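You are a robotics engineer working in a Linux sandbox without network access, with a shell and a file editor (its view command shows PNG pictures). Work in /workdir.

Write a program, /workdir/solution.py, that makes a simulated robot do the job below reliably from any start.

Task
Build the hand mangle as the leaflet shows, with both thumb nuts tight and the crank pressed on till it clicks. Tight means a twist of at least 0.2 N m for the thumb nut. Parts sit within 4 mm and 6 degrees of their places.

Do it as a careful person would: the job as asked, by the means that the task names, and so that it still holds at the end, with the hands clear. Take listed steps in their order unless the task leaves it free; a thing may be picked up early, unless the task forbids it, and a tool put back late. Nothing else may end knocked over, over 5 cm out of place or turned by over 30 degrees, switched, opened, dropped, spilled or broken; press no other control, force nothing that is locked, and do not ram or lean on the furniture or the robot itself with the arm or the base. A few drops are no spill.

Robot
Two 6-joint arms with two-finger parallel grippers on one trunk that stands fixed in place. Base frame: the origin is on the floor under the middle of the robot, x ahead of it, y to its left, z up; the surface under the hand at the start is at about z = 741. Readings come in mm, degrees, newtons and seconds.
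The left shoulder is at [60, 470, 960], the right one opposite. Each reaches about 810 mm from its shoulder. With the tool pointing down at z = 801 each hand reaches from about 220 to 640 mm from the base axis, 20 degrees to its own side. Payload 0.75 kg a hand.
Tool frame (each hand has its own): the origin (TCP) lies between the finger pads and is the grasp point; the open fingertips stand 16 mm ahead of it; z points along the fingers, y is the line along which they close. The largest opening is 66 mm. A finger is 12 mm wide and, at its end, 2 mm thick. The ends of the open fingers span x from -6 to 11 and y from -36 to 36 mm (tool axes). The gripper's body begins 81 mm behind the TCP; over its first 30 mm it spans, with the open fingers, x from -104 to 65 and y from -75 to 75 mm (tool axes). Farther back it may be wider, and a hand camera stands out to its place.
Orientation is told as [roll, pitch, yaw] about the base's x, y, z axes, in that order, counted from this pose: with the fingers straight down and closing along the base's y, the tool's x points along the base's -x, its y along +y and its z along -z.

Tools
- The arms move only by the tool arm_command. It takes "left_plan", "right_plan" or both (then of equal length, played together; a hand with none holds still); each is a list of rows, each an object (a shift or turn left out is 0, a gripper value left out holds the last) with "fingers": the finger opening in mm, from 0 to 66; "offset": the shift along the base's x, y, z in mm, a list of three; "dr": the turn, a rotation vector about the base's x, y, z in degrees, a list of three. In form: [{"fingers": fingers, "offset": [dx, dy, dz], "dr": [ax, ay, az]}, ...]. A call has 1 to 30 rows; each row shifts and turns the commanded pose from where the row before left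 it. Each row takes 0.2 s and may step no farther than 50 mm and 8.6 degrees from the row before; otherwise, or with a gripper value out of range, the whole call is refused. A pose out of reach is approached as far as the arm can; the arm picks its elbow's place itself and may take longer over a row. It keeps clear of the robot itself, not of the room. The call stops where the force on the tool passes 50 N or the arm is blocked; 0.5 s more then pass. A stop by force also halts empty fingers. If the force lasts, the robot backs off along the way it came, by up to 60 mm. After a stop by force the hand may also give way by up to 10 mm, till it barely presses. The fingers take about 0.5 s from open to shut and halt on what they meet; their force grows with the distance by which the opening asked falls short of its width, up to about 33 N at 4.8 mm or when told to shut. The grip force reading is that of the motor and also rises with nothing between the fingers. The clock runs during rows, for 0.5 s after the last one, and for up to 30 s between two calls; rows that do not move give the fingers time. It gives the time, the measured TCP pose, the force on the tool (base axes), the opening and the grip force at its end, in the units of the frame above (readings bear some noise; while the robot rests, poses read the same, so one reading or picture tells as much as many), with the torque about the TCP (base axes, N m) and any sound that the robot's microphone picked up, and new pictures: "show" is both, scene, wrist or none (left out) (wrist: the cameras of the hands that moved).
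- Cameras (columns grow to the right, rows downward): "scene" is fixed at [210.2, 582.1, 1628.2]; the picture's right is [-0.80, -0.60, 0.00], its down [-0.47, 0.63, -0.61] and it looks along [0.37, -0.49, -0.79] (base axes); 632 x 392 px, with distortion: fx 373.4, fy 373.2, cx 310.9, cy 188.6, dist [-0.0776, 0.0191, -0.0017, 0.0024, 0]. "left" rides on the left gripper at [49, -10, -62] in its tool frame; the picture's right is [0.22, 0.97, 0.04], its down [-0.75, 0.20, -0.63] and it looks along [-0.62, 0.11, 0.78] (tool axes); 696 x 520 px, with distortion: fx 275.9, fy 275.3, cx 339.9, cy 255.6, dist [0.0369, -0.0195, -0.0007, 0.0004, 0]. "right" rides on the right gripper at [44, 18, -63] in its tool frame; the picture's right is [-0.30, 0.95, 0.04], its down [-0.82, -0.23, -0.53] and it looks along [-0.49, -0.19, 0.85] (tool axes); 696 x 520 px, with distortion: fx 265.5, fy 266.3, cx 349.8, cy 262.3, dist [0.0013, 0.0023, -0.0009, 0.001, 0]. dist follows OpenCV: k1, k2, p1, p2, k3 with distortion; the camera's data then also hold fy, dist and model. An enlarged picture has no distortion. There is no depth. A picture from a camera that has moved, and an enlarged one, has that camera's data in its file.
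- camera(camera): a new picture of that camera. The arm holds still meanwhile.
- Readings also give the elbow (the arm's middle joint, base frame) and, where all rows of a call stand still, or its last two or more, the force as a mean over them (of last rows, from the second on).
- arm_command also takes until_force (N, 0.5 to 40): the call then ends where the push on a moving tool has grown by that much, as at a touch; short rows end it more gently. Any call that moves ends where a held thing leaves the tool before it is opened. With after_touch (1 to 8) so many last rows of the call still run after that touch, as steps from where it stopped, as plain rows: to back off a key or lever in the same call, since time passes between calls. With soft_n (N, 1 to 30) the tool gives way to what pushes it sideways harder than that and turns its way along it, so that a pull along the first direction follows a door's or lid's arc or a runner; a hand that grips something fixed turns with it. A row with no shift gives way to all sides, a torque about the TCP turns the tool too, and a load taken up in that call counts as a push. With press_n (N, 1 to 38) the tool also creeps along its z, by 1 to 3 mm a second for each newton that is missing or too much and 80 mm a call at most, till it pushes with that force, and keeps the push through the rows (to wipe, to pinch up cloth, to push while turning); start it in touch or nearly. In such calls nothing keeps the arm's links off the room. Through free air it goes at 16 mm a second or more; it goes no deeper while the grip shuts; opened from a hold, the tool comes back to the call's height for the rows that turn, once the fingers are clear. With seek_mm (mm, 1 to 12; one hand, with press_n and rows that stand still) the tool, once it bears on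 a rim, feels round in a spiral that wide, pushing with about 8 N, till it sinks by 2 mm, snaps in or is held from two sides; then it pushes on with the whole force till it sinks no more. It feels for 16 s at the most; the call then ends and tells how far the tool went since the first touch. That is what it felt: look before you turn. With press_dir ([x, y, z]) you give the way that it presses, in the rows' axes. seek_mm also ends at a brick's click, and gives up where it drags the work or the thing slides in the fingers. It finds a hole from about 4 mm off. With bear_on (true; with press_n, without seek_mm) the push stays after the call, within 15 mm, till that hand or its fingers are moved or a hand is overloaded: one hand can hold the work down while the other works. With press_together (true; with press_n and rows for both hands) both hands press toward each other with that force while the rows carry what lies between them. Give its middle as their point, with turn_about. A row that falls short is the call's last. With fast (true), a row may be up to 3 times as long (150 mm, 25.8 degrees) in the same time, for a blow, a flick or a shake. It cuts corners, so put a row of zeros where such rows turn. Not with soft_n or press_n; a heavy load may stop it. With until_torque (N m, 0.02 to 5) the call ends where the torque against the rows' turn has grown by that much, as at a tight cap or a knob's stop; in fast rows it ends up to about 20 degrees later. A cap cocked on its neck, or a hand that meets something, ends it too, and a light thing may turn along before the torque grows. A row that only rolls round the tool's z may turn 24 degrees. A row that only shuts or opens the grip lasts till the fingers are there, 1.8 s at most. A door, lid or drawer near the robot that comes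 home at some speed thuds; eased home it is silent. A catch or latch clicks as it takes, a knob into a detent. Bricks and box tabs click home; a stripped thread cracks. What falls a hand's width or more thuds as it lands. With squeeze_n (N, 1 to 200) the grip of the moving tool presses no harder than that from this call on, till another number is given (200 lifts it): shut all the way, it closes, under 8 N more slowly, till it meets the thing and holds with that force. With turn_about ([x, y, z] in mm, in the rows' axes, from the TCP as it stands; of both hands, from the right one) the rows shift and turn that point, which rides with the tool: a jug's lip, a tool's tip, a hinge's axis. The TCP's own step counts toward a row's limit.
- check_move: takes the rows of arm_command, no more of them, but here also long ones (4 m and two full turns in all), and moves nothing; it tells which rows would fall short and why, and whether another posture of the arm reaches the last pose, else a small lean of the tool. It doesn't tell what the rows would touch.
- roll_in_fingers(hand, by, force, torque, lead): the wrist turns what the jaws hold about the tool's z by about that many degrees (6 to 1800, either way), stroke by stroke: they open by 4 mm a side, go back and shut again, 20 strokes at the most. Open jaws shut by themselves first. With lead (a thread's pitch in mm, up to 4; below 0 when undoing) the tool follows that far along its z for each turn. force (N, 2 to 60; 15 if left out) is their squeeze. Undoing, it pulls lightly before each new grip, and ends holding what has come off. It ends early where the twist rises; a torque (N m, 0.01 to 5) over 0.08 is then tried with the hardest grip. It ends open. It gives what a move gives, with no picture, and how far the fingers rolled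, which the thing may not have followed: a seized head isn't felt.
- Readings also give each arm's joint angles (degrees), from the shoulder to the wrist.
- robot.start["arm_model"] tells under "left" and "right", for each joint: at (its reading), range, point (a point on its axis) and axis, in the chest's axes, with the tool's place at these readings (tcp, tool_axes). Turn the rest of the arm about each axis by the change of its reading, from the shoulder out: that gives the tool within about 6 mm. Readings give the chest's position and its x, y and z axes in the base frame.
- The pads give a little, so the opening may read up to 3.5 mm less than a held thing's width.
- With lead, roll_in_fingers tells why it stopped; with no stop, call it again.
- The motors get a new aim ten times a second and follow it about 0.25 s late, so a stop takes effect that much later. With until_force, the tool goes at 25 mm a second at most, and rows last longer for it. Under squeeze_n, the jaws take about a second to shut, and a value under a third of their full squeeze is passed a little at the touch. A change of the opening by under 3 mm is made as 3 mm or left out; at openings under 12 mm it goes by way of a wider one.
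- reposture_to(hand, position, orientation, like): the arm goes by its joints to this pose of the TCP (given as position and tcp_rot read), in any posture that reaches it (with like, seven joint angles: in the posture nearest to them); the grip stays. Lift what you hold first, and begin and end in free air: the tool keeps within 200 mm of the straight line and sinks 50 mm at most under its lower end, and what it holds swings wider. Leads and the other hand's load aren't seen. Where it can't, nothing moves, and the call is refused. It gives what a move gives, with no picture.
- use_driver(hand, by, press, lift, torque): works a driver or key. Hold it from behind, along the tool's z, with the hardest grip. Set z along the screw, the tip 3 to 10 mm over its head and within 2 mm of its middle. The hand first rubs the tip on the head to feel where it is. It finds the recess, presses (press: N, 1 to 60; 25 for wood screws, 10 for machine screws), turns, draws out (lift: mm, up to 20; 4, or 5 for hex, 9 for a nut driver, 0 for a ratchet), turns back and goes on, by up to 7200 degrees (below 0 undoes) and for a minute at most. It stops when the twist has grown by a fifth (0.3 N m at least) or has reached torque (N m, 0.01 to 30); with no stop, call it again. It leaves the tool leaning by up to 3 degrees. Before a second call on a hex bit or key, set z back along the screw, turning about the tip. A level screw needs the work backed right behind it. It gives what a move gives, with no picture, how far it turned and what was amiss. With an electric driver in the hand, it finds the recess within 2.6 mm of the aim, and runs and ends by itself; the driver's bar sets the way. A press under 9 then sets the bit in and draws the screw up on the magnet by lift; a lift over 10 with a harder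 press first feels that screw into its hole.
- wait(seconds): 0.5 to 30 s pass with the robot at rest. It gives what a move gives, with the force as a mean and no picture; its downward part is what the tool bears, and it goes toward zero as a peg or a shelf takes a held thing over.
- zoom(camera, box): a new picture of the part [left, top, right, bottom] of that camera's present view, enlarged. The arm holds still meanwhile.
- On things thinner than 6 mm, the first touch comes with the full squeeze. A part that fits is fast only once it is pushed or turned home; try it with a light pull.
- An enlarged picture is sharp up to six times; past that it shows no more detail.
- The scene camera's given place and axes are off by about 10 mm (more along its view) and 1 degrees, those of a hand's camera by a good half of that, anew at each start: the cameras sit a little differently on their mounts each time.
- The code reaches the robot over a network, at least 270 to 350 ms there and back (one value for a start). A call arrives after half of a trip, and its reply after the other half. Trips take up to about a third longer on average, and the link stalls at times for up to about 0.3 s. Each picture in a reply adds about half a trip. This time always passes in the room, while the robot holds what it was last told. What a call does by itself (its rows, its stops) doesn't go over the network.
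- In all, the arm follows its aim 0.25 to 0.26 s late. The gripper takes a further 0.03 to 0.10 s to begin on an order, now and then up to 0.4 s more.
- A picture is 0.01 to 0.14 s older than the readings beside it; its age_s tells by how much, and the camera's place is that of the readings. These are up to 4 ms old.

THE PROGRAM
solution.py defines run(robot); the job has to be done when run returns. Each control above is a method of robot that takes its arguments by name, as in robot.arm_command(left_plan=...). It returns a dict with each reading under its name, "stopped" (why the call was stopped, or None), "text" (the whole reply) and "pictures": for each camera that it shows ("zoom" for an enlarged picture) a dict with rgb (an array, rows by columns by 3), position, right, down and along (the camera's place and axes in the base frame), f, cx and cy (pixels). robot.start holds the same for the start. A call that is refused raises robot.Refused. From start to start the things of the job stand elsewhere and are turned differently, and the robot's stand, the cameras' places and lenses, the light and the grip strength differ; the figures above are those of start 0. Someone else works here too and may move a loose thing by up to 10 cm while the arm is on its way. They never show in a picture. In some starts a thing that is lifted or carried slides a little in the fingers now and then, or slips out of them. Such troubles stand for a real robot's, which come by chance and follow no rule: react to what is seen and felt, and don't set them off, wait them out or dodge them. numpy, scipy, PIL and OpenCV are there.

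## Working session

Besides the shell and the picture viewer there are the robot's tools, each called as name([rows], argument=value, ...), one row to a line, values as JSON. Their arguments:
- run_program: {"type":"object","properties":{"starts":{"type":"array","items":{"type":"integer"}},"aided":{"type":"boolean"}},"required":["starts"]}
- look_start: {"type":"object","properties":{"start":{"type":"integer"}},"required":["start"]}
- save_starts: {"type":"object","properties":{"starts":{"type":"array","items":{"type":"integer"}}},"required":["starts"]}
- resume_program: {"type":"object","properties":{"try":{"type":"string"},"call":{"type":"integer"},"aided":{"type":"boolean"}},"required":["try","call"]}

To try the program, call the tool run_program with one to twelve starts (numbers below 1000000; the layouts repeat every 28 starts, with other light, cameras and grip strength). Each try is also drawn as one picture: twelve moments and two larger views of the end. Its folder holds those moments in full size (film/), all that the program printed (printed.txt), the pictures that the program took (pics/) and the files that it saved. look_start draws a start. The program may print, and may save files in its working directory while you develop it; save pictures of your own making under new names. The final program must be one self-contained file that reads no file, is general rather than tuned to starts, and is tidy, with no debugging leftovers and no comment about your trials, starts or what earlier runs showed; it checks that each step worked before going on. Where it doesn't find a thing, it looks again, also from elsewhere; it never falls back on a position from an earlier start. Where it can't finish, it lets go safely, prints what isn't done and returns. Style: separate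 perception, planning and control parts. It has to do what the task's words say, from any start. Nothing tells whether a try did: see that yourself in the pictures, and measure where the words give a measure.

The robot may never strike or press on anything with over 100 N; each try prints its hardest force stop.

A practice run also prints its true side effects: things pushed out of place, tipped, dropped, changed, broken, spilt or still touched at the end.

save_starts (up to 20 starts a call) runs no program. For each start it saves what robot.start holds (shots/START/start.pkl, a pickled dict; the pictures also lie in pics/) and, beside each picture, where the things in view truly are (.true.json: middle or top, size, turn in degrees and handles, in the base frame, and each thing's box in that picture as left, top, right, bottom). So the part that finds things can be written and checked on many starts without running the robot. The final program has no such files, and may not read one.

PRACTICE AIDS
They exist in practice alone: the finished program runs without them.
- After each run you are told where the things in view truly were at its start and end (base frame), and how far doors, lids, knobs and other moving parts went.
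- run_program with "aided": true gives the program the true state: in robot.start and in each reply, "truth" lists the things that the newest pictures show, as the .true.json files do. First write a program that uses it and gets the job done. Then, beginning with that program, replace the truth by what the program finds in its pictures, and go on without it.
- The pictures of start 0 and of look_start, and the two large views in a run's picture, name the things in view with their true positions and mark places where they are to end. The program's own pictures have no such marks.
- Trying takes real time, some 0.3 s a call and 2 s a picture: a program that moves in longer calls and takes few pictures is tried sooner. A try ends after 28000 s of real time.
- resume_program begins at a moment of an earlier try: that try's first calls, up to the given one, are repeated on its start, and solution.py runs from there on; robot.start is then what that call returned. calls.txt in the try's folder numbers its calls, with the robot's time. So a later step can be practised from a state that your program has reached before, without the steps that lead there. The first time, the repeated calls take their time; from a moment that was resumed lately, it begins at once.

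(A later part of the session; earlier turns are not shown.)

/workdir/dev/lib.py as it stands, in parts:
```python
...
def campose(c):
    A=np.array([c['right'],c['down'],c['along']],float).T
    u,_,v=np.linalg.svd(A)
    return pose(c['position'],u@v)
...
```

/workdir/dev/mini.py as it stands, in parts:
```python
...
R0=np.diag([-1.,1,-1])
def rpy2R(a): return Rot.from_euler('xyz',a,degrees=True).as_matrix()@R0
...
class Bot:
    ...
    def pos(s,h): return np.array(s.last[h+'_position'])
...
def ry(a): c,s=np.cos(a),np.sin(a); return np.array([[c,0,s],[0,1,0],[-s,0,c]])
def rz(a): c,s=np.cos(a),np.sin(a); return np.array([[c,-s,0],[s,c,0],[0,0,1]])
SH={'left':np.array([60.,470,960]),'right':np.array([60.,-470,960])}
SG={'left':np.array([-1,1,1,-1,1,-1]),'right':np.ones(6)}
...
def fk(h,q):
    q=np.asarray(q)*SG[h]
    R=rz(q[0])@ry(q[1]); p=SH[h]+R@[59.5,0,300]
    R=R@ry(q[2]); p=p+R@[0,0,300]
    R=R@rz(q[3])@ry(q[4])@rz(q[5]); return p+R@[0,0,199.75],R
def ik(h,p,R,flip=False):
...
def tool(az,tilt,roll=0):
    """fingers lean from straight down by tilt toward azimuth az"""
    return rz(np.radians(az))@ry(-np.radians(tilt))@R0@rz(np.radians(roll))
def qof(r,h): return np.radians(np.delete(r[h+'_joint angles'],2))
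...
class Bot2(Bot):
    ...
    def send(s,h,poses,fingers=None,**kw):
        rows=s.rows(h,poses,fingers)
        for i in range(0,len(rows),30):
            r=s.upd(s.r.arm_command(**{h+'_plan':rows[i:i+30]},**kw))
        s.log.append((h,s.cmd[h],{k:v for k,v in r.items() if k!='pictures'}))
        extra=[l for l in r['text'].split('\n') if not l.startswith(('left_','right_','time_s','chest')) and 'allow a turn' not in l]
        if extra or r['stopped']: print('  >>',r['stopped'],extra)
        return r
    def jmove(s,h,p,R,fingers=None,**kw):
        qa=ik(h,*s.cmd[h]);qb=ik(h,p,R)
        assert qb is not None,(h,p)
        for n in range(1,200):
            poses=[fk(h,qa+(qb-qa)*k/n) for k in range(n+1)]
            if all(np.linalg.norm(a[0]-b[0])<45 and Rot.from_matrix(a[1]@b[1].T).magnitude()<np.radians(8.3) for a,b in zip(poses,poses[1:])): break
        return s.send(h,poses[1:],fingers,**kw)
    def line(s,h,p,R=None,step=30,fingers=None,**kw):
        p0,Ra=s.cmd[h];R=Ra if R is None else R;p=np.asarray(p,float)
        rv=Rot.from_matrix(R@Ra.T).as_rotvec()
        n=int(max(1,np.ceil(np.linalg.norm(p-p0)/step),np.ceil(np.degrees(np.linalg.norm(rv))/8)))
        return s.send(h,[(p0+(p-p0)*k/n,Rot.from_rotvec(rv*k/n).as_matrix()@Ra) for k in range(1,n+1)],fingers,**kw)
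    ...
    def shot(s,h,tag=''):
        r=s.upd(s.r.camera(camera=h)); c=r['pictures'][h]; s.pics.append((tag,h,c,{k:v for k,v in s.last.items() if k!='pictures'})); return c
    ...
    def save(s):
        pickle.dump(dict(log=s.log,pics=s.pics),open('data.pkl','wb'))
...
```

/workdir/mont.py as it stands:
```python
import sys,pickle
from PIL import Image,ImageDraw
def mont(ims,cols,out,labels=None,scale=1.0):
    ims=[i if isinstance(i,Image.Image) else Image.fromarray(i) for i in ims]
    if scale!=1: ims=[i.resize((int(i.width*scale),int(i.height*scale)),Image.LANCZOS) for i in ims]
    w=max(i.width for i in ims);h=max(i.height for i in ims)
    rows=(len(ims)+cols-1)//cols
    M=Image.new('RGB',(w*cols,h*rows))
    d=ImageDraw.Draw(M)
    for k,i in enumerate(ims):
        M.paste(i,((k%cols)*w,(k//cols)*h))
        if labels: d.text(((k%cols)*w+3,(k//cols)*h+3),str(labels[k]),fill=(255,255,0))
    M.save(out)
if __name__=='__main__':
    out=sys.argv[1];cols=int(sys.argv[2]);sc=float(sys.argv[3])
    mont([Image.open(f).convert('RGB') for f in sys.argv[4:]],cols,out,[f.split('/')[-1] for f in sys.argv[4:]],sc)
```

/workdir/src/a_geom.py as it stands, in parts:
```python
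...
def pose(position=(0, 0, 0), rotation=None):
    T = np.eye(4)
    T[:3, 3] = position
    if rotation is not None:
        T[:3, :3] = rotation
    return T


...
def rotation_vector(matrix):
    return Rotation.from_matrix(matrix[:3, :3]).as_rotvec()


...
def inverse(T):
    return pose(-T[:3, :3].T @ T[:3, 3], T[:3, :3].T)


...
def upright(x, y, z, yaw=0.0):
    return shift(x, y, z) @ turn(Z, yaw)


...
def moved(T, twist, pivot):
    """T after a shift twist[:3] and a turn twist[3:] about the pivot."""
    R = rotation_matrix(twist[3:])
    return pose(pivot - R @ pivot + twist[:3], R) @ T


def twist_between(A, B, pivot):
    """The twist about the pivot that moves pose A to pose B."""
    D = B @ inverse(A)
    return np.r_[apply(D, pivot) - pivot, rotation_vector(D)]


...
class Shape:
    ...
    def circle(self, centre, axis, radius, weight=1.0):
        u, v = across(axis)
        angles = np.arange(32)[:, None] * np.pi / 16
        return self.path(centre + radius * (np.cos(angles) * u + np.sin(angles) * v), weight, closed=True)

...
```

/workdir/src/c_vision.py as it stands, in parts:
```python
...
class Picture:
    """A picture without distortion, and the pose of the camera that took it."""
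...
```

View /workdir/m.png

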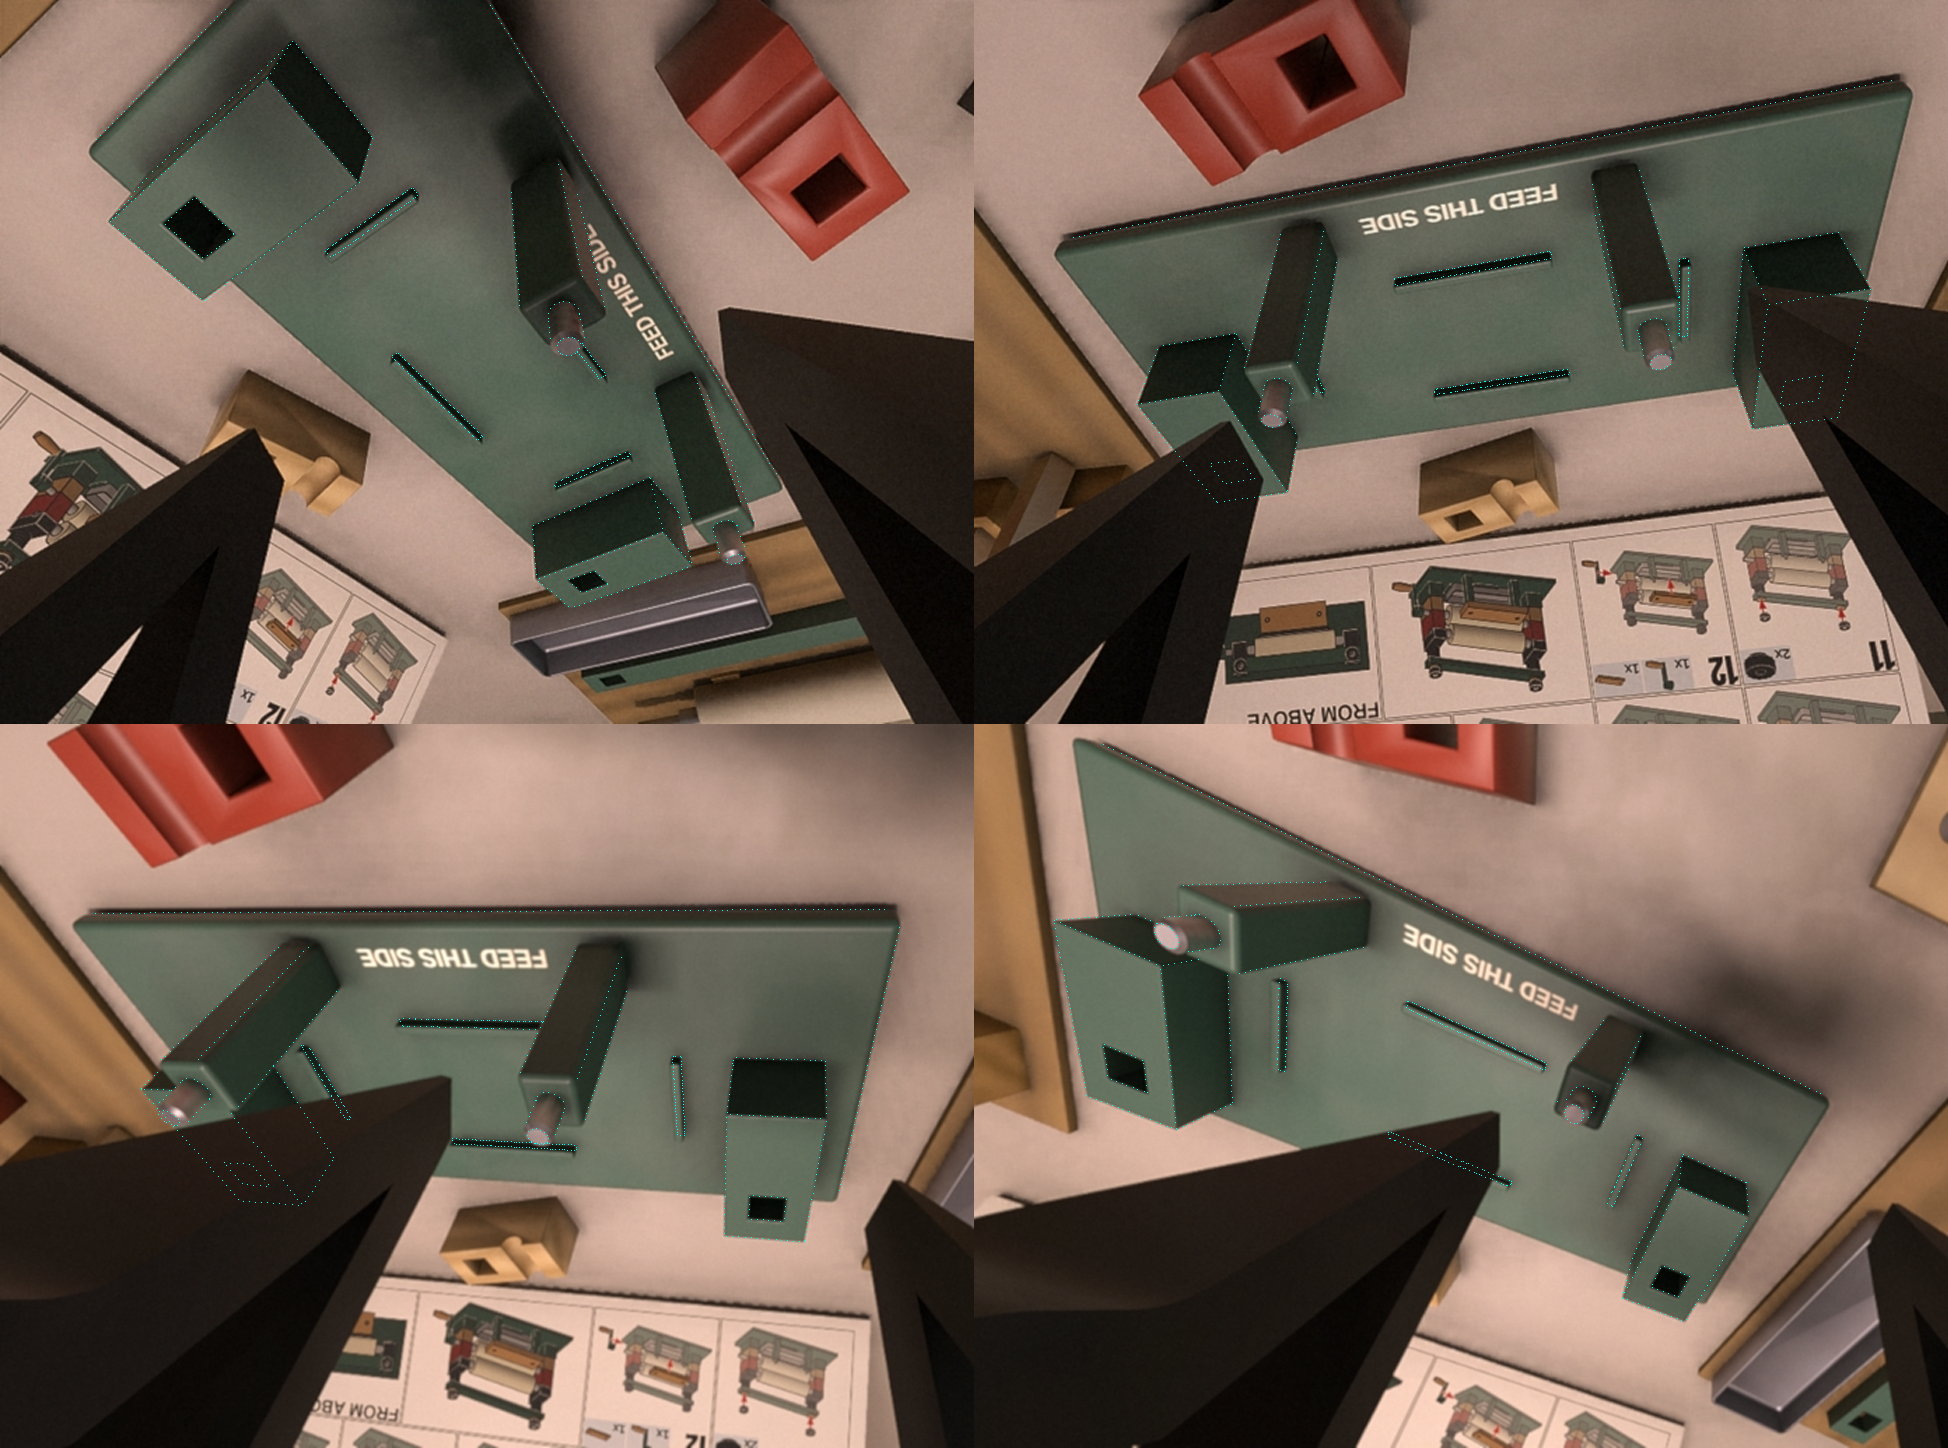

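```bash
cd /workdir/dev; cat > armfit.py <<'EOF'
from lib import *
import mini
from scipy.optimize import least_squares
D=pickle.load(open('../runs/007_start0/data.pkl','rb'))
L=D['log'];D=D['pics'][:64]
g,Ts=pickle.load(open('base.pkl','rb'))
T0=upright(527,-15,741,-92*DEG)
def FK(h,q): p,R=mini.fk(h,q);return pose(p,R)
def chain(h,q):
    q=np.asarray(q)*mini.SG[h];R=mini.rz(q[0]);p=mini.SH[h];ax=[R[:,2]];pt=[p]
    R=R@mini.ry(q[1]);ax.append(R[:,1]);pt.append(p);p=p+R@[59.5,0,300]
    R=R@mini.ry(q[2]);ax.append(R[:,1]);pt.append(p);ax.append(R[:,2]);p=p+R@[0,0,300];pt.append(p)
    R=R@mini.rz(q[3])@mini.ry(q[4]);ax.append(R[:,1]);pt.append(p);ax.append(R[:,2]);pt.append(p)
    return np.array(ax)*mini.SG[h][:,None],np.array(pt),R@mini.rz(q[5])
def grav(h,q):
    ax,pt,R=chain(h,q);ms=[(.8,(pt[1]+pt[2])/2,1),(.7,pt[2]*.4+pt[4]*.6,2),(.7,pt[4]+R@[-10,0,85],5)]
    return np.array([sum(ax[j]@np.cross(c-pt[j],[0,0,-9.81*m]) for m,c,k in ms if k>=j)/1000 for j in range(6)])
for h,idx in(('right',range(16)),('left',range(16,32))):
    Q=[];C=[];M=[];E=[]
    for i in idx:
        r=D[2*i][3];Tt=pose(r[h+'_position'],mini.rpy2R(r[h+'_tcp_rot']));cam=campose(D[2*i][2])
        q=mini.ik(h,Tt[:3,3],Tt[:3,:3]);Q.append(q);M.append(inverse(Tt)@cam);C.append(inverse(Ts[i])@cam)
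        l=[l for l in L if l[0]==h and l[2]['time_s']<r['time_s']][-1];E.append(mini.ik(h,*l[1])-q)
    print(h,'mount spread',np.std([m[:3,3] for m in M],0),np.degrees(np.std([rotation_vector(inverse(M[0])@m) for m in M],0)))
    print(np.round(np.degrees(mini.qof(r,h)-q),2), np.array(r[h+'_joint angles'])/(360/4096))
    G=np.array([grav(h,q) for q in Q]);E=np.array(E);E-=E.mean(0)
    for mode in range(4):
        def res(x):
            out=[];Tb=moved(T0,np.r_[x[12:15],0,0,x[15]*DEG],T0[:3,3]);Mt=M[0]@moved(np.eye(4),x[6:12]*[1,1,1,DEG,DEG,DEG],np.zeros(3))
            for q,c,gr,e in zip(Q,C,G,E):
                dq=x[:6]+(mode>0)*x[16:22]*gr+(mode>1)*x[22:28]*np.tanh(gr/.03)+(mode>2)*x[28:34]*np.degrees(e)
                P=FK(h,q+dq*DEG)@Mt;t=twist_between(P,Tb@c,P[:3,3]);out+=list(t*[1,1,1,230,230,230])
            return np.r_[out,x[:6]/3,x[6:9]/5,x[9:12]/.6,x[12:16]/.3,x[16:22]/3,x[22:34]/1]
        s=least_squares(res,np.zeros(34));r=s.fun[:96].reshape(-1,6)/[1,1,1,4,4,4]
        print(mode,r.std(0),'off',s.x[:6],'mount',s.x[6:12],'base',s.x[12:16],'\n    flex',s.x[16:22],'lash',s.x[22:28],'e',s.x[28:34])
    print(np.c_[r,G])
EOF
python3 armfit.py
```

```text
Traceback (most recent call last):
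  File "/workdir/dev/armfit.py", line 23, in <module>
    l=[l for l in L if l[0]==h and l[2]['time_s']<r['time_s']][-1];E.append(mini.ik(h,*l[1])-q)
      ~~~~~~~~~~~~~~~~~~~~~~~~~~~~~~~~~~~~~~~~~~~~~~~~~~~~~~~~^^^^
IndexError: list index out of range
```

```bash
cd /workdir/dev; python3 -c "
import pickle
D=pickle.load(open('../runs/007_start0/data.pkl','rb'))
print([l[2]['time_s'] for l in D['log'][:4]],[p[3]['time_s'] for p in D['pics'][:4]])"; sed -i "s/l\[2\]\['time_s'\]<r/l[2]['time_s']<=r/" armfit.py; python3 armfit.py
```

```text
[2.4, 5.1, 8.5, 12.0] [5.1, 5.1, 8.5, 8.5]
right mount spread [0.41 0.28 0.48] [0.08 0.1  0.09]
[-0.03 -0.04  0.04  0.2  -0.01 -0.25] [ 631.47  331.09    0.   1055.86 -672.43  307.2   744.11]
0 [0.73 1.03 1.13 0.21 0.08 0.16] off [ 0.52  0.98 -0.65 -2.3   0.85  1.21] mount [-1.34 -1.84 -3.17 -0.35 -0.04  0.07] base [-0.18 -0.15 -0.02 -0.19] 
    flex [0. 0. 0. 0. 0. 0.] lash [0. 0. 0. 0. 0. 0.] e [0. 0. 0. 0. 0. 0.]
1 [0.77 1.01 1.08 0.16 0.09 0.15] off [ 0.53  1.62 -0.38 -2.24  0.93  1.28] mount [-1.63 -1.93 -3.68 -0.23 -0.13  0.01] base [-0.14 -0.11 -0.01 -0.25] 
    flex [ 0.   -0.08 -0.11 -0.96 -0.9  -0.13] lash [0. 0. 0. 0. 0. 0.] e [0. 0. 0. 0. 0. 0.]
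2 [0.76 1.01 1.07 0.16 0.08 0.15] off [ 0.53  1.44 -0.44 -2.25  1.05  1.29] mount [-1.69 -2.16 -3.78 -0.15 -0.15 -0.  ] base [-0.14 -0.1  -0.01 -0.25] 
    flex [-0.   -0.07 -0.09 -0.88 -0.77 -0.01] lash [-0.    0.16 -0.05 -0.07 -0.19 -0.03] e [0. 0. 0. 0. 0. 0.]
3 [0.74 0.92 1.08 0.15 0.1  0.12] off [ 0.53  1.63 -0.53 -2.39  0.97  1.35] mount [-1.5  -1.75 -3.92 -0.17 -0.08  0.05] base [-0.13 -0.1  -0.03 -0.22] 
    flex [-0.   -0.1  -0.03 -0.29 -0.69 -0.06] lash [-0.    0.18 -0.06 -0.06 -0.15 -0.25] e [-0.08  0.06  0.1   0.3   0.12  0.12]
[[ 0.12  0.28  1.45  0.    0.01 -0.03  0.    7.13  3.38 -0.1   0.18 -0.  ]
 [ 0.99  2.77 -3.08 -0.51 -0.21 -0.4   0.    7.39  3.39  0.05  0.12 -0.  ]
 [ 0.07  0.54  0.05 -0.02  0.06 -0.01  0.    7.71  3.42  0.25  0.14  0.01]
 [ 0.22  0.17 -1.45  0.19 -0.12  0.02  0.    7.94  3.64  0.03  0.34  0.01]
 [ 0.76 -0.35 -0.86 -0.04  0.02  0.14  0.    7.17  3.27  0.35 -0.01  0.01]
 [-0.99  0.06  0.54 -0.04 -0.03  0.19  0.    8.18  3.47  0.15  0.27  0.01]
 [-0.55 -0.21  0.16  0.09 -0.03 -0.01  0.    6.89  3.43  0.01  0.14  0.  ]
 [ 0.19 -0.08  1.11 -0.04 -0.11  0.13  0.    7.41  3.41 -0.05  0.13  0.  ]
 [ 0.18 -0.5   0.26  0.17  0.15  0.03  0.    6.22  3.4   0.03  0.35 -0.  ]
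 [-1.01 -0.02  0.71 -0.03 -0.07 -0.02  0.    7.2   3.53  0.15  0.23 -0.  ]
 [ 1.24 -0.67  0.33  0.03  0.07  0.02  0.    7.89  3.43  0.18  0.13  0.  ]
 [ 0.24  0.07  0.79 -0.03  0.13  0.04  0.    6.97  3.44 -0.06  0.29 -0.01]
 [-0.1  -0.57  0.22  0.09 -0.   -0.04  0.    7.24  3.46  0.01  0.25  0.01]
 [-0.71  1.56  0.66 -0.1  -0.02 -0.07  0.    7.71  3.46  0.18  0.16  0.01]
 [-0.74 -1.04 -0.9  -0.01  0.14  0.06  0.    5.93  3.45  0.22  0.22 -0.01]
 [ 1.53 -0.87  0.29  0.01  0.09  0.08  0.    6.71  3.21  0.2   0.1  -0.01]]
left mount spread [0.43 0.38 0.63] [0.11 0.1  0.09]
[-0.02 -0.02 -0.11  0.08  0.09 -0.11] [ 649.67  418.7     0.    680.39 -139.95  741.83  344.75]
0 [4.11 0.97 4.12 0.21 1.02 0.09] off [-2.2  -0.5   0.16  5.11  1.46 -2.25] mount [ 2.06 -2.45 -2.58 -0.19 -0.38 -0.22] base [-0.25  0.23 -0.11  0.28] 
    flex [0. 0. 0. 0. 0. 0.] lash [0. 0. 0. 0. 0. 0.] e [0. 0. 0. 0. 0. 0.]
1 [4.11 1.   4.08 0.23 1.02 0.09] off [-2.2   0.13  1.44  5.11  1.46 -2.25] mount [ 2.1  -2.41 -2.53 -0.23 -0.38 -0.21] base [-0.23  0.2  -0.12  0.28] 
    flex [ 0.   -0.08 -0.39  0.21  0.24 -0.33] lash [0. 0. 0. 0. 0. 0.] e [0. 0. 0. 0. 0. 0.]
2 [4.15 0.99 4.07 0.22 1.   0.1 ] off [-2.22  0.15  1.07  5.1   1.49 -2.31] mount [ 1.85 -2.48 -2.66 -0.19 -0.45 -0.27] base [-0.23  0.2  -0.13  0.23] 
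    flex [ 0.   -0.09 -0.31  1.24 -0.36 -0.01] lash [ 0.    0.02  0.12 -0.25  0.11 -0.04] e [0. 0. 0. 0. 0. 0.]
3 [4.12 0.94 3.98 0.23 1.   0.11] off [-2.23  0.17  2.12  5.08  1.28 -2.3 ] mount [ 1.82 -2.42 -3.02 -0.18 -0.47 -0.28] base [-0.22  0.2  -0.13  0.25] 
    flex [-0.   -0.08 -0.67  1.47  0.81 -0.08] lash [ 0.    0.02  0.24 -0.27  0.11 -0.12] e [ 0.04 -0.    0.14  0.02  0.35 -0.04]
[[  1.04  -1.15  -0.19   0.08   0.33  -0.     0.     6.95   3.34   0.11   0.2   -0.  ]
 [  1.88   0.47   2.21  -0.04   0.13  -0.06   0.     5.64   3.42  -0.02   0.3   -0.  ]
 [  1.42   0.36   3.66  -0.02   0.17   0.04   0.     8.06   3.33   0.03   0.13  -0.  ]
 [-15.74   2.03 -14.84  -0.67  -3.77   0.2    0.     7.3    3.38   0.05   0.17   0.  ]
 [  0.79   0.7    0.84   0.11   0.35   0.     0.     7.4    3.47   0.11   0.23  -0.01]
 [  1.51  -0.99   1.03  -0.09   0.63   0.02   0.     7.48   3.41   0.08   0.17   0.  ]
 [  0.68   0.18  -0.2    0.02   0.41   0.08   0.     7.6    3.58   0.13   0.29   0.01]
 [  1.39  -1.71   0.1    0.15   0.64  -0.17   0.     7.99   3.34   0.06   0.04  -0.  ]
 [  1.45   0.27   0.89   0.2    0.28   0.05   0.     7.5    3.48  -0.     0.2    0.01]
 [  1.18   0.74   1.38   0.02   0.24  -0.09   0.     7.19   3.47  -0.     0.24   0.01]
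 [  0.05   0.14   0.27  -0.23   0.19  -0.01   0.     7.04   3.37  -0.1    0.36  -0.02]
 [  1.54  -1.48   0.53   0.39   0.27   0.08   0.     7.97   3.38   0.     0.09   0.  ]
 [  1.35  -0.06   1.39   0.12   0.28   0.08   0.     7.19   3.49   0.11   0.22  -0.  ]
 [  1.02  -1.02   1.07   0.21   0.12   0.01   0.     7.81   3.27   0.46  -0.04   0.02]
 [  1.5   -0.58   2.4   -0.06   0.26  -0.29   0.     7.56   3.42   0.14   0.13  -0.01]
 [  1.41  -0.1    0.93  -0.15   0.22  -0.05   0.     7.53   3.51   0.14   0.23  -0.  ]]
```

```bash
cd /workdir/dev; sed -n '1,/^    return np.array(\[sum/p' armfit.py | grep -v "pickle.load\|^L=D" > armlib.py; cat > t2.py <<'EOF'
from armlib import *
for run in ('006','007'):
  L=pickle.load(open(f'../runs/{run}_start0/data.pkl','rb'))['log']
  for h in ('right','left'):
    E=[];T=[];G=[];DQ=[];Q=[];prev=None
    for hh,cmd,r in L:
        if hh!=h: continue
        R=mini.rpy2R(r[h+'_tcp_rot']);p=np.array(r[h+'_position'])
        Rc=cmd[1]
        if run=='006': Rc=Rc@mini.rpy2R([-0.4,0.8,0.2]).T@mini.R0 if False else Rc
        q=mini.ik(h,p,R);qc=mini.ik(h,cmd[0],Rc);ax,pt,_=chain(h,q)
        tau=np.array([ax[j]@(np.cross(p-pt[j],r[h+'_ft_force'])/1000+r[h+'_torque']) for j in range(6)])
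        if prev is not None and abs(q[4])>.3: E.append(np.degrees(q-qc));T.append(tau);G.append(grav(h,q));DQ.append(np.degrees(q-prev));Q.append(np.degrees(q))
        prev=q
    if not E: continue
    E,T,G,DQ,Q=map(np.array,(E,T,G,DQ,Q))
    print(run,h,len(E))
    for j in range(6):
        A=np.c_[T[:,j],G[:,j]-G[:,j].mean(),np.ones(len(E))];x=np.linalg.lstsq(A,E[:,j],rcond=None)[0]
        A2=np.c_[np.sign(DQ[:,j]),np.ones(len(E))];y=np.linalg.lstsq(A2,T[:,j],rcond=None)[0]
        print(j,'e=',x,'res',np.std(A@x-E[:,j]).round(2),'sd',E[:,j].std().round(2),' kp',(57.3/x[0]).round(0),'fric',y,np.std(A2@y-T[:,j]).round(2),'G',G[:,j].mean().round(2))
    if run=='006': print(np.c_[Q[:,:3],E[:,:3]][2:22]/[.08789,.08789,.08789,1,1,1])
EOF
python3 t2.py
```

```text
006 right 53
0 e= [ 0.45  0.   -0.44] res 0.16 sd 0.19  kp 127.0 fric [-0.11  0.01] 0.21 G 0.0
1 e= [ 0.29  0.29 -0.38] res 0.39 sd 0.44  kp 201.0 fric [-0.27  0.25] 0.66 G 3.73
2 e= [ 0.24 -1.26  0.39] res 0.14 sd 0.37  kp 240.0 fric [-0.91 -0.09] 1.12 G 2.94
3 e= [  0.41 -35.92   1.76] res 0.17 sd 0.3  kp 140.0 fric [-0.01 -0.  ] 0.05 G -0.01
4 e= [-0.12  0.72  0.15] res 0.16 sd 0.18  kp -465.0 fric [ 0.18 -0.16] 0.61 G 0.3
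5 e= [   -1.01 -1822.9     -2.01] res 0.21 sd 0.38  kp -56.0 fric [ 0.03 -0.01] 0.03 G 0.0
[[ 248.29  -27.41 1484.98   -0.44    0.22    0.69]
 [ 247.76  -27.63 1484.     -0.38   -0.04    0.89]
 [ 246.95  -27.65 1481.81   -0.33   -0.28    0.98]
 [ 246.84  -27.48 1477.31   -0.23   -0.5     0.87]
 [ 246.2   -27.77 1474.79   -0.18   -0.76    0.93]
 [ 246.25  -26.15 1473.13   -0.06   -0.85    1.07]
 [ 246.21  -25.69 1472.3    -0.18   -0.58    0.71]
 [ 246.29  -25.73 1472.61   -0.28   -0.34    0.45]
 [ 246.29  -25.87 1472.52   -0.39   -0.12    0.16]
 [ 245.64  -25.66 1475.17   -0.56    0.13    0.11]
 [ 246.11  -29.58 1478.89   -0.63    0.02    0.16]
 [ 246.08  -30.5  1479.87   -0.75    0.18   -0.04]
 [ 246.29  -31.38 1481.88   -0.85    0.34   -0.14]
 [ 248.86  -34.69 1485.8    -0.74    0.28   -0.08]
 [ 249.37  -39.04 1488.59   -0.81    0.14   -0.11]
 [ 251.91  -41.55 1492.07   -0.71    0.16   -0.08]
 [ 251.54  -41.56 1489.6    -0.27   -0.79    0.82]
 [ 251.18  -41.58 1488.94   -0.58   -0.89    0.88]
 [ 252.55  -40.51 1486.45   -0.74   -0.9     0.77]
 [ 256.58  -39.95 1484.15   -0.67   -0.95    0.69]]
007 right 18
0 e= [-0.11  0.   -0.03] res 0.22 sd 0.22  kp -516.0 fric [ 0.09 -0.1 ] 0.49 G 0.0
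1 e= [-0.18 -0.16  1.06] res 0.64 sd 0.7  kp -324.0 fric [0.38 0.51] 0.91 G 6.94
2 e= [ 0.14 -0.34 -0.83] res 0.58 sd 0.68  kp 410.0 fric [-2.53  0.38] 0.64 G 3.4
3 e= [-1.32  1.55  0.28] res 0.42 sd 0.48  kp -44.0 fric [-0.01 -0.  ] 0.11 G 0.1
4 e= [-0.04  2.57  1.06] res 0.46 sd 0.53  kp -1603.0 fric [1.19 0.29] 1.56 G 0.17
5 e= [-6.46 12.92 -0.5 ] res 0.47 sd 0.51  kp -9.0 fric [0. 0.] 0.03 G 0.0
007 left 18
0 e= [-0.07  0.   -0.05] res 0.12 sd 0.13  kp -871.0 fric [-0.09 -0.06] 0.59 G 0.0
1 e= [-0.39  0.16  0.76] res 1.03 sd 1.1  kp -146.0 fric [0.39 0.5 ] 0.95 G 6.98
2 e= [ 0.28  1.74 -0.34] res 1.07 sd 1.29  kp 203.0 fric [-2.6  -0.11] 0.9 G 3.41
3 e= [-0.66  3.14  0.19] res 0.4 sd 0.67  kp -87.0 fric [-0.07  0.08] 0.16 G 0.05
4 e= [-0.09  2.8   1.35] res 0.58 sd 0.73  kp -609.0 fric [1.3  0.29] 1.68 G 0.16
5 e= [-10.19 -16.7   -0.66] res 0.7 sd 0.8  kp -6.0 fric [ 0.01 -0.01] 0.03 G 0.0
```

```bash
cd /workdir; cat dev/mini.py > solution.py; cat >> solution.py <<'EOF'
def run(robot):
    np.set_printoptions(suppress=True,linewidth=160)
    b=Bot2(robot);h='right'
    for hh in SH: b.cmd[hh]=(b.pos(hh),R0)
    for p,R in (([500,-170,1020],tool(10,35)),([380,-400,1000],tool(0,0))):
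        b.jmove(h,p,R);q=ik(h,p,R)
        for d in [0]*3+[.1]*25+[-.1]*35+[0]*3+[2]*3+[-2]*3+[5,0,0,-5,0,0,.5,.5,.5,.5,-.5,-.5,-.5,-.5,-.5]:
            q=q+np.radians(d)*np.array([1,1,-1,1,1,1])
            b.send(h,[fk(h,q)] if abs(d)<4 else [fk(h,q-np.radians(d)*np.array([1,1,-1,1,1,1])*k) for k in (.8,.6,.4,.2,0)])
    p=[440,-60,900];b.jmove(h,[440,-60,1000],tool(20,40));b.line(h,p)
    for w in (66,50,30,14,0):
        b.send(h,[b.cmd[h]]*4,fingers=w);b.shot(h,'f%d'%w)
    b.save()
EOF
cat > dev/plot.py <<'EOF'
import numpy as np,cv2
def plot(series,out,W=900,H=250,cols=2):
    ims=[]
    for name,ys in series:
        im=np.full((H,W,3),255,np.uint8);al=np.concatenate([np.ravel(y) for y in ys]);lo,hi=al.min(),al.max()+1e-9
        for t in np.linspace(lo,hi,5):
            y=int(H-10-(t-lo)/(hi-lo)*(H-20));cv2.line(im,(0,y),(W,y),(220,220,220));cv2.putText(im,'%.2f'%t,(0,y),0,.4,(0,0,0))
        for y,c in zip(ys,[(255,0,0),(0,0,255),(0,160,0),(0,0,0)]):
            P=np.c_[45+np.arange(len(y))/len(y)*(W-50),H-10-(np.array(y)-lo)/(hi-lo)*(H-20)].astype(np.int32)
            cv2.polylines(im,[P],False,c)
            for p in P: cv2.circle(im,tuple(map(int,p)),1,c)
        cv2.putText(im,name,(W//2,15),0,.5,(0,0,0));ims.append(im)
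    while len(ims)%cols: ims.append(np.full((H,W,3),255,np.uint8))
    cv2.imwrite(out,np.vstack([np.hstack(ims[i:i+cols]) for i in range(0,len(ims),cols)]))
EOF
```

```text
(no output)
```

run_program(starts=[0], aided=true)

```text
start 0: the program ran to its end; ended at 219 s after 188 calls; force stops 0; side effects: none; picture: runs/008_start0/film.png
truly, at the start (base frame, mm): mangle base middle [527.0, -15.0, 790.0], turned -92.0 degrees; drip pan middle [584.0, 199.0, 757.0], turned 171.0 degrees; feed shelf middle [369.0, 180.0, 754.0], turned -90.0 degrees; top bar middle [519.0, 277.0, 754.0], turned 171.0 degrees; long axle roller middle [535.0, 425.0, 769.0], turned 81.0 degrees; short axle roller middle [521.0, 352.0, 769.0], turned 81.0 degrees; square post middle [570.0, -244.0, 845.0], turned -164.0 degrees; beech bearing middle [633.0, -38.0, 758.0], turned -167.0 degrees; red bearing middle [515.0, -298.0, 770.0], turned -92.0 degrees; black bearing middle [499.0, -362.0, 759.0], turned -118.0 degrees; pressure spring middle [474.0, -404.0, 761.0], turned 17.0 degrees; thick washer middle [379.0, -339.0, 757.0], turned 88.0 degrees; square post middle [589.0, -294.0, 845.0], turned 2.0 degrees; beech bearing middle [580.0, -515.0, 758.0], turned -135.0 degrees; red bearing middle [408.0, -46.0, 764.0], turned 11.0 degrees; black bearing middle [323.0, -13.0, 753.0], turned -53.0 degrees
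truly, at the end (base frame, mm): mangle base middle [527.0, -15.0, 790.0], turned -92.0 degrees; drip pan middle [584.0, 199.0, 757.0], turned 171.0 degrees; feed shelf middle [369.0, 180.0, 754.0], turned -90.0 degrees; top bar middle [519.0, 277.0, 754.0], turned 171.0 degrees; long axle roller middle [535.0, 425.0, 769.0], turned 81.0 degrees; short axle roller middle [521.0, 352.0, 769.0], turned 81.0 degrees; square post middle [570.0, -244.0, 845.0], turned -164.0 degrees; beech bearing middle [633.0, -38.0, 758.0], turned -167.0 degrees; red bearing middle [515.0, -298.0, 770.0], turned -92.0 degrees; black bearing middle [499.0, -362.0, 759.0], turned -118.0 degrees; pressure spring middle [474.0, -404.0, 761.0], turned 17.0 degrees; thick washer middle [379.0, -339.0, 757.0], turned 88.0 degrees; square post middle [589.0, -294.0, 845.0], turned 2.0 degrees; beech bearing middle [580.0, -515.0, 758.0], turned -135.0 degrees; red bearing middle [408.0, -46.0, 764.0], turned 11.0 degrees; black bearing middle [323.0, -13.0, 753.0], turned -53.0 degrees
```

```bash
cd /workdir/dev; cat > t3.py <<'EOF'
from armlib import *
from plot import plot
L=pickle.load(open('../runs/008_start0/data.pkl','rb'))['log'][:176];h='right'
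Q=np.degrees([mini.ik(h,np.array(r[h+'_position']),mini.rpy2R(r[h+'_tcp_rot'])) for _,c,r in L]);C=np.degrees([mini.ik(h,*c) for _,c,r in L])
J=np.degrees([mini.qof(r,h) for _,c,r in L])
print(C[0],C[88])
plot([('e%d'%j,[(J-C)[:,j],np.clip(np.diff(C[:,j],prepend=C[0,j]),-.2,.2)]) for j in range(6)],'../m.png')
EOF
python3 t3.py
```

```text
[ 40.57  14.98  84.77 -21.95  51.29  39.97] [ 12.34  -4.74 107.09   0.    77.65  12.34]
```

View /workdir/m.png

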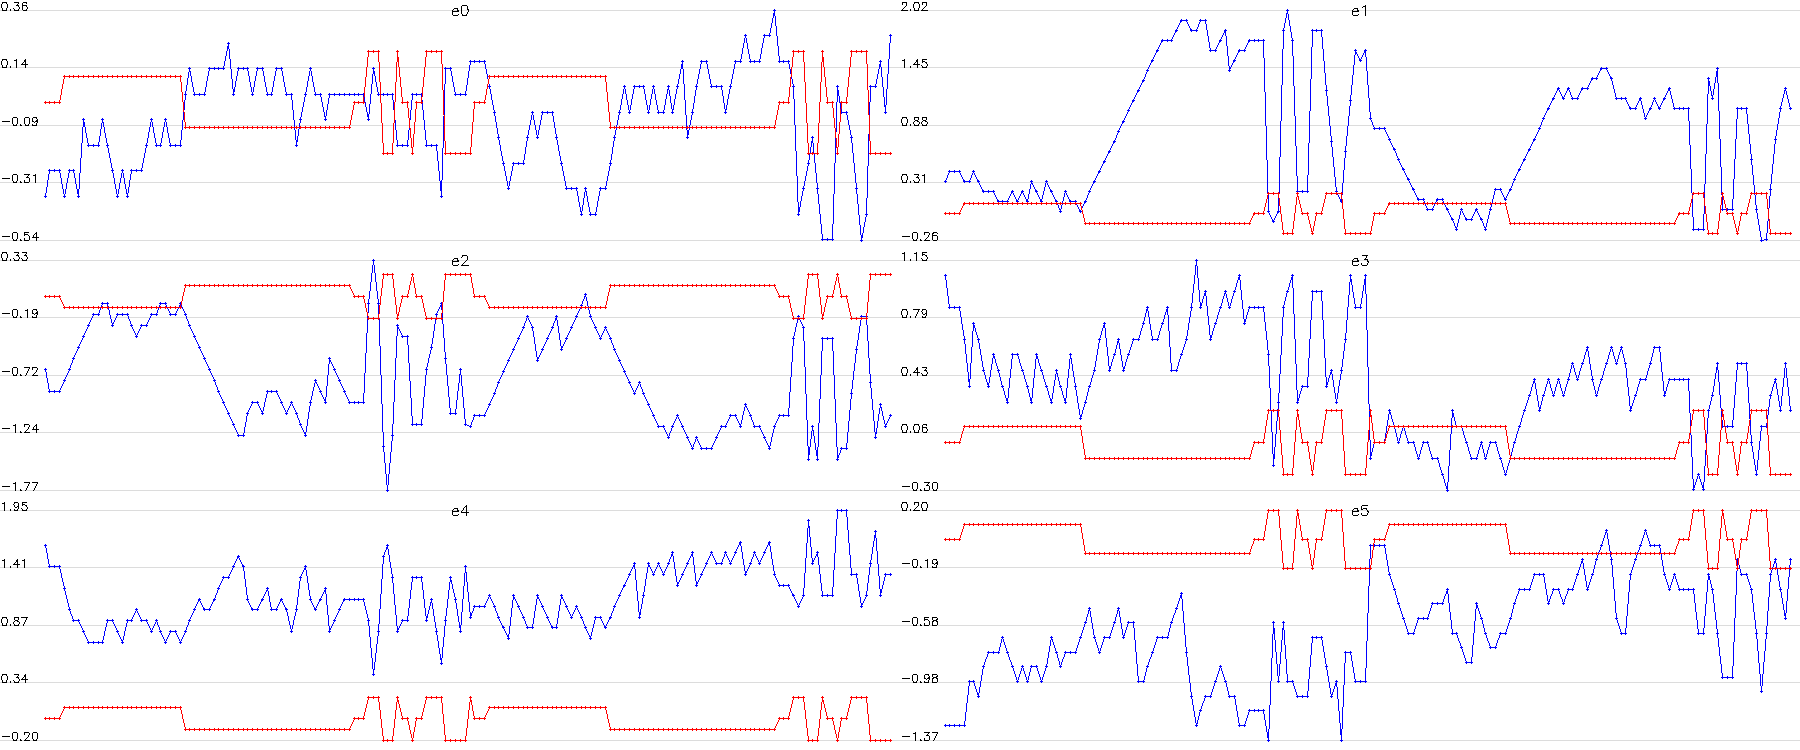

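```bash
cd /workdir; cat > dev/t4.py <<'EOF'
from lib import *
D=pickle.load(open('../runs/008_start0/data.pkl','rb'))['pics']
ims=[]
for t,h,c,r in D:
    print(t,r['right_gripper_width'])
    p=Picture(c,campose(c));ims.append((255*(p.rgb/255.)**.55).astype(np.uint8))
mont([ims[i] for i in (0,2,3,4)],2,'../m.png',None,1.4)
EOF
cd dev; python3 t4.py
```

```text
f66 66.0
f50 50.0
f30 30.0
f14 14.0
f0 0.0
```

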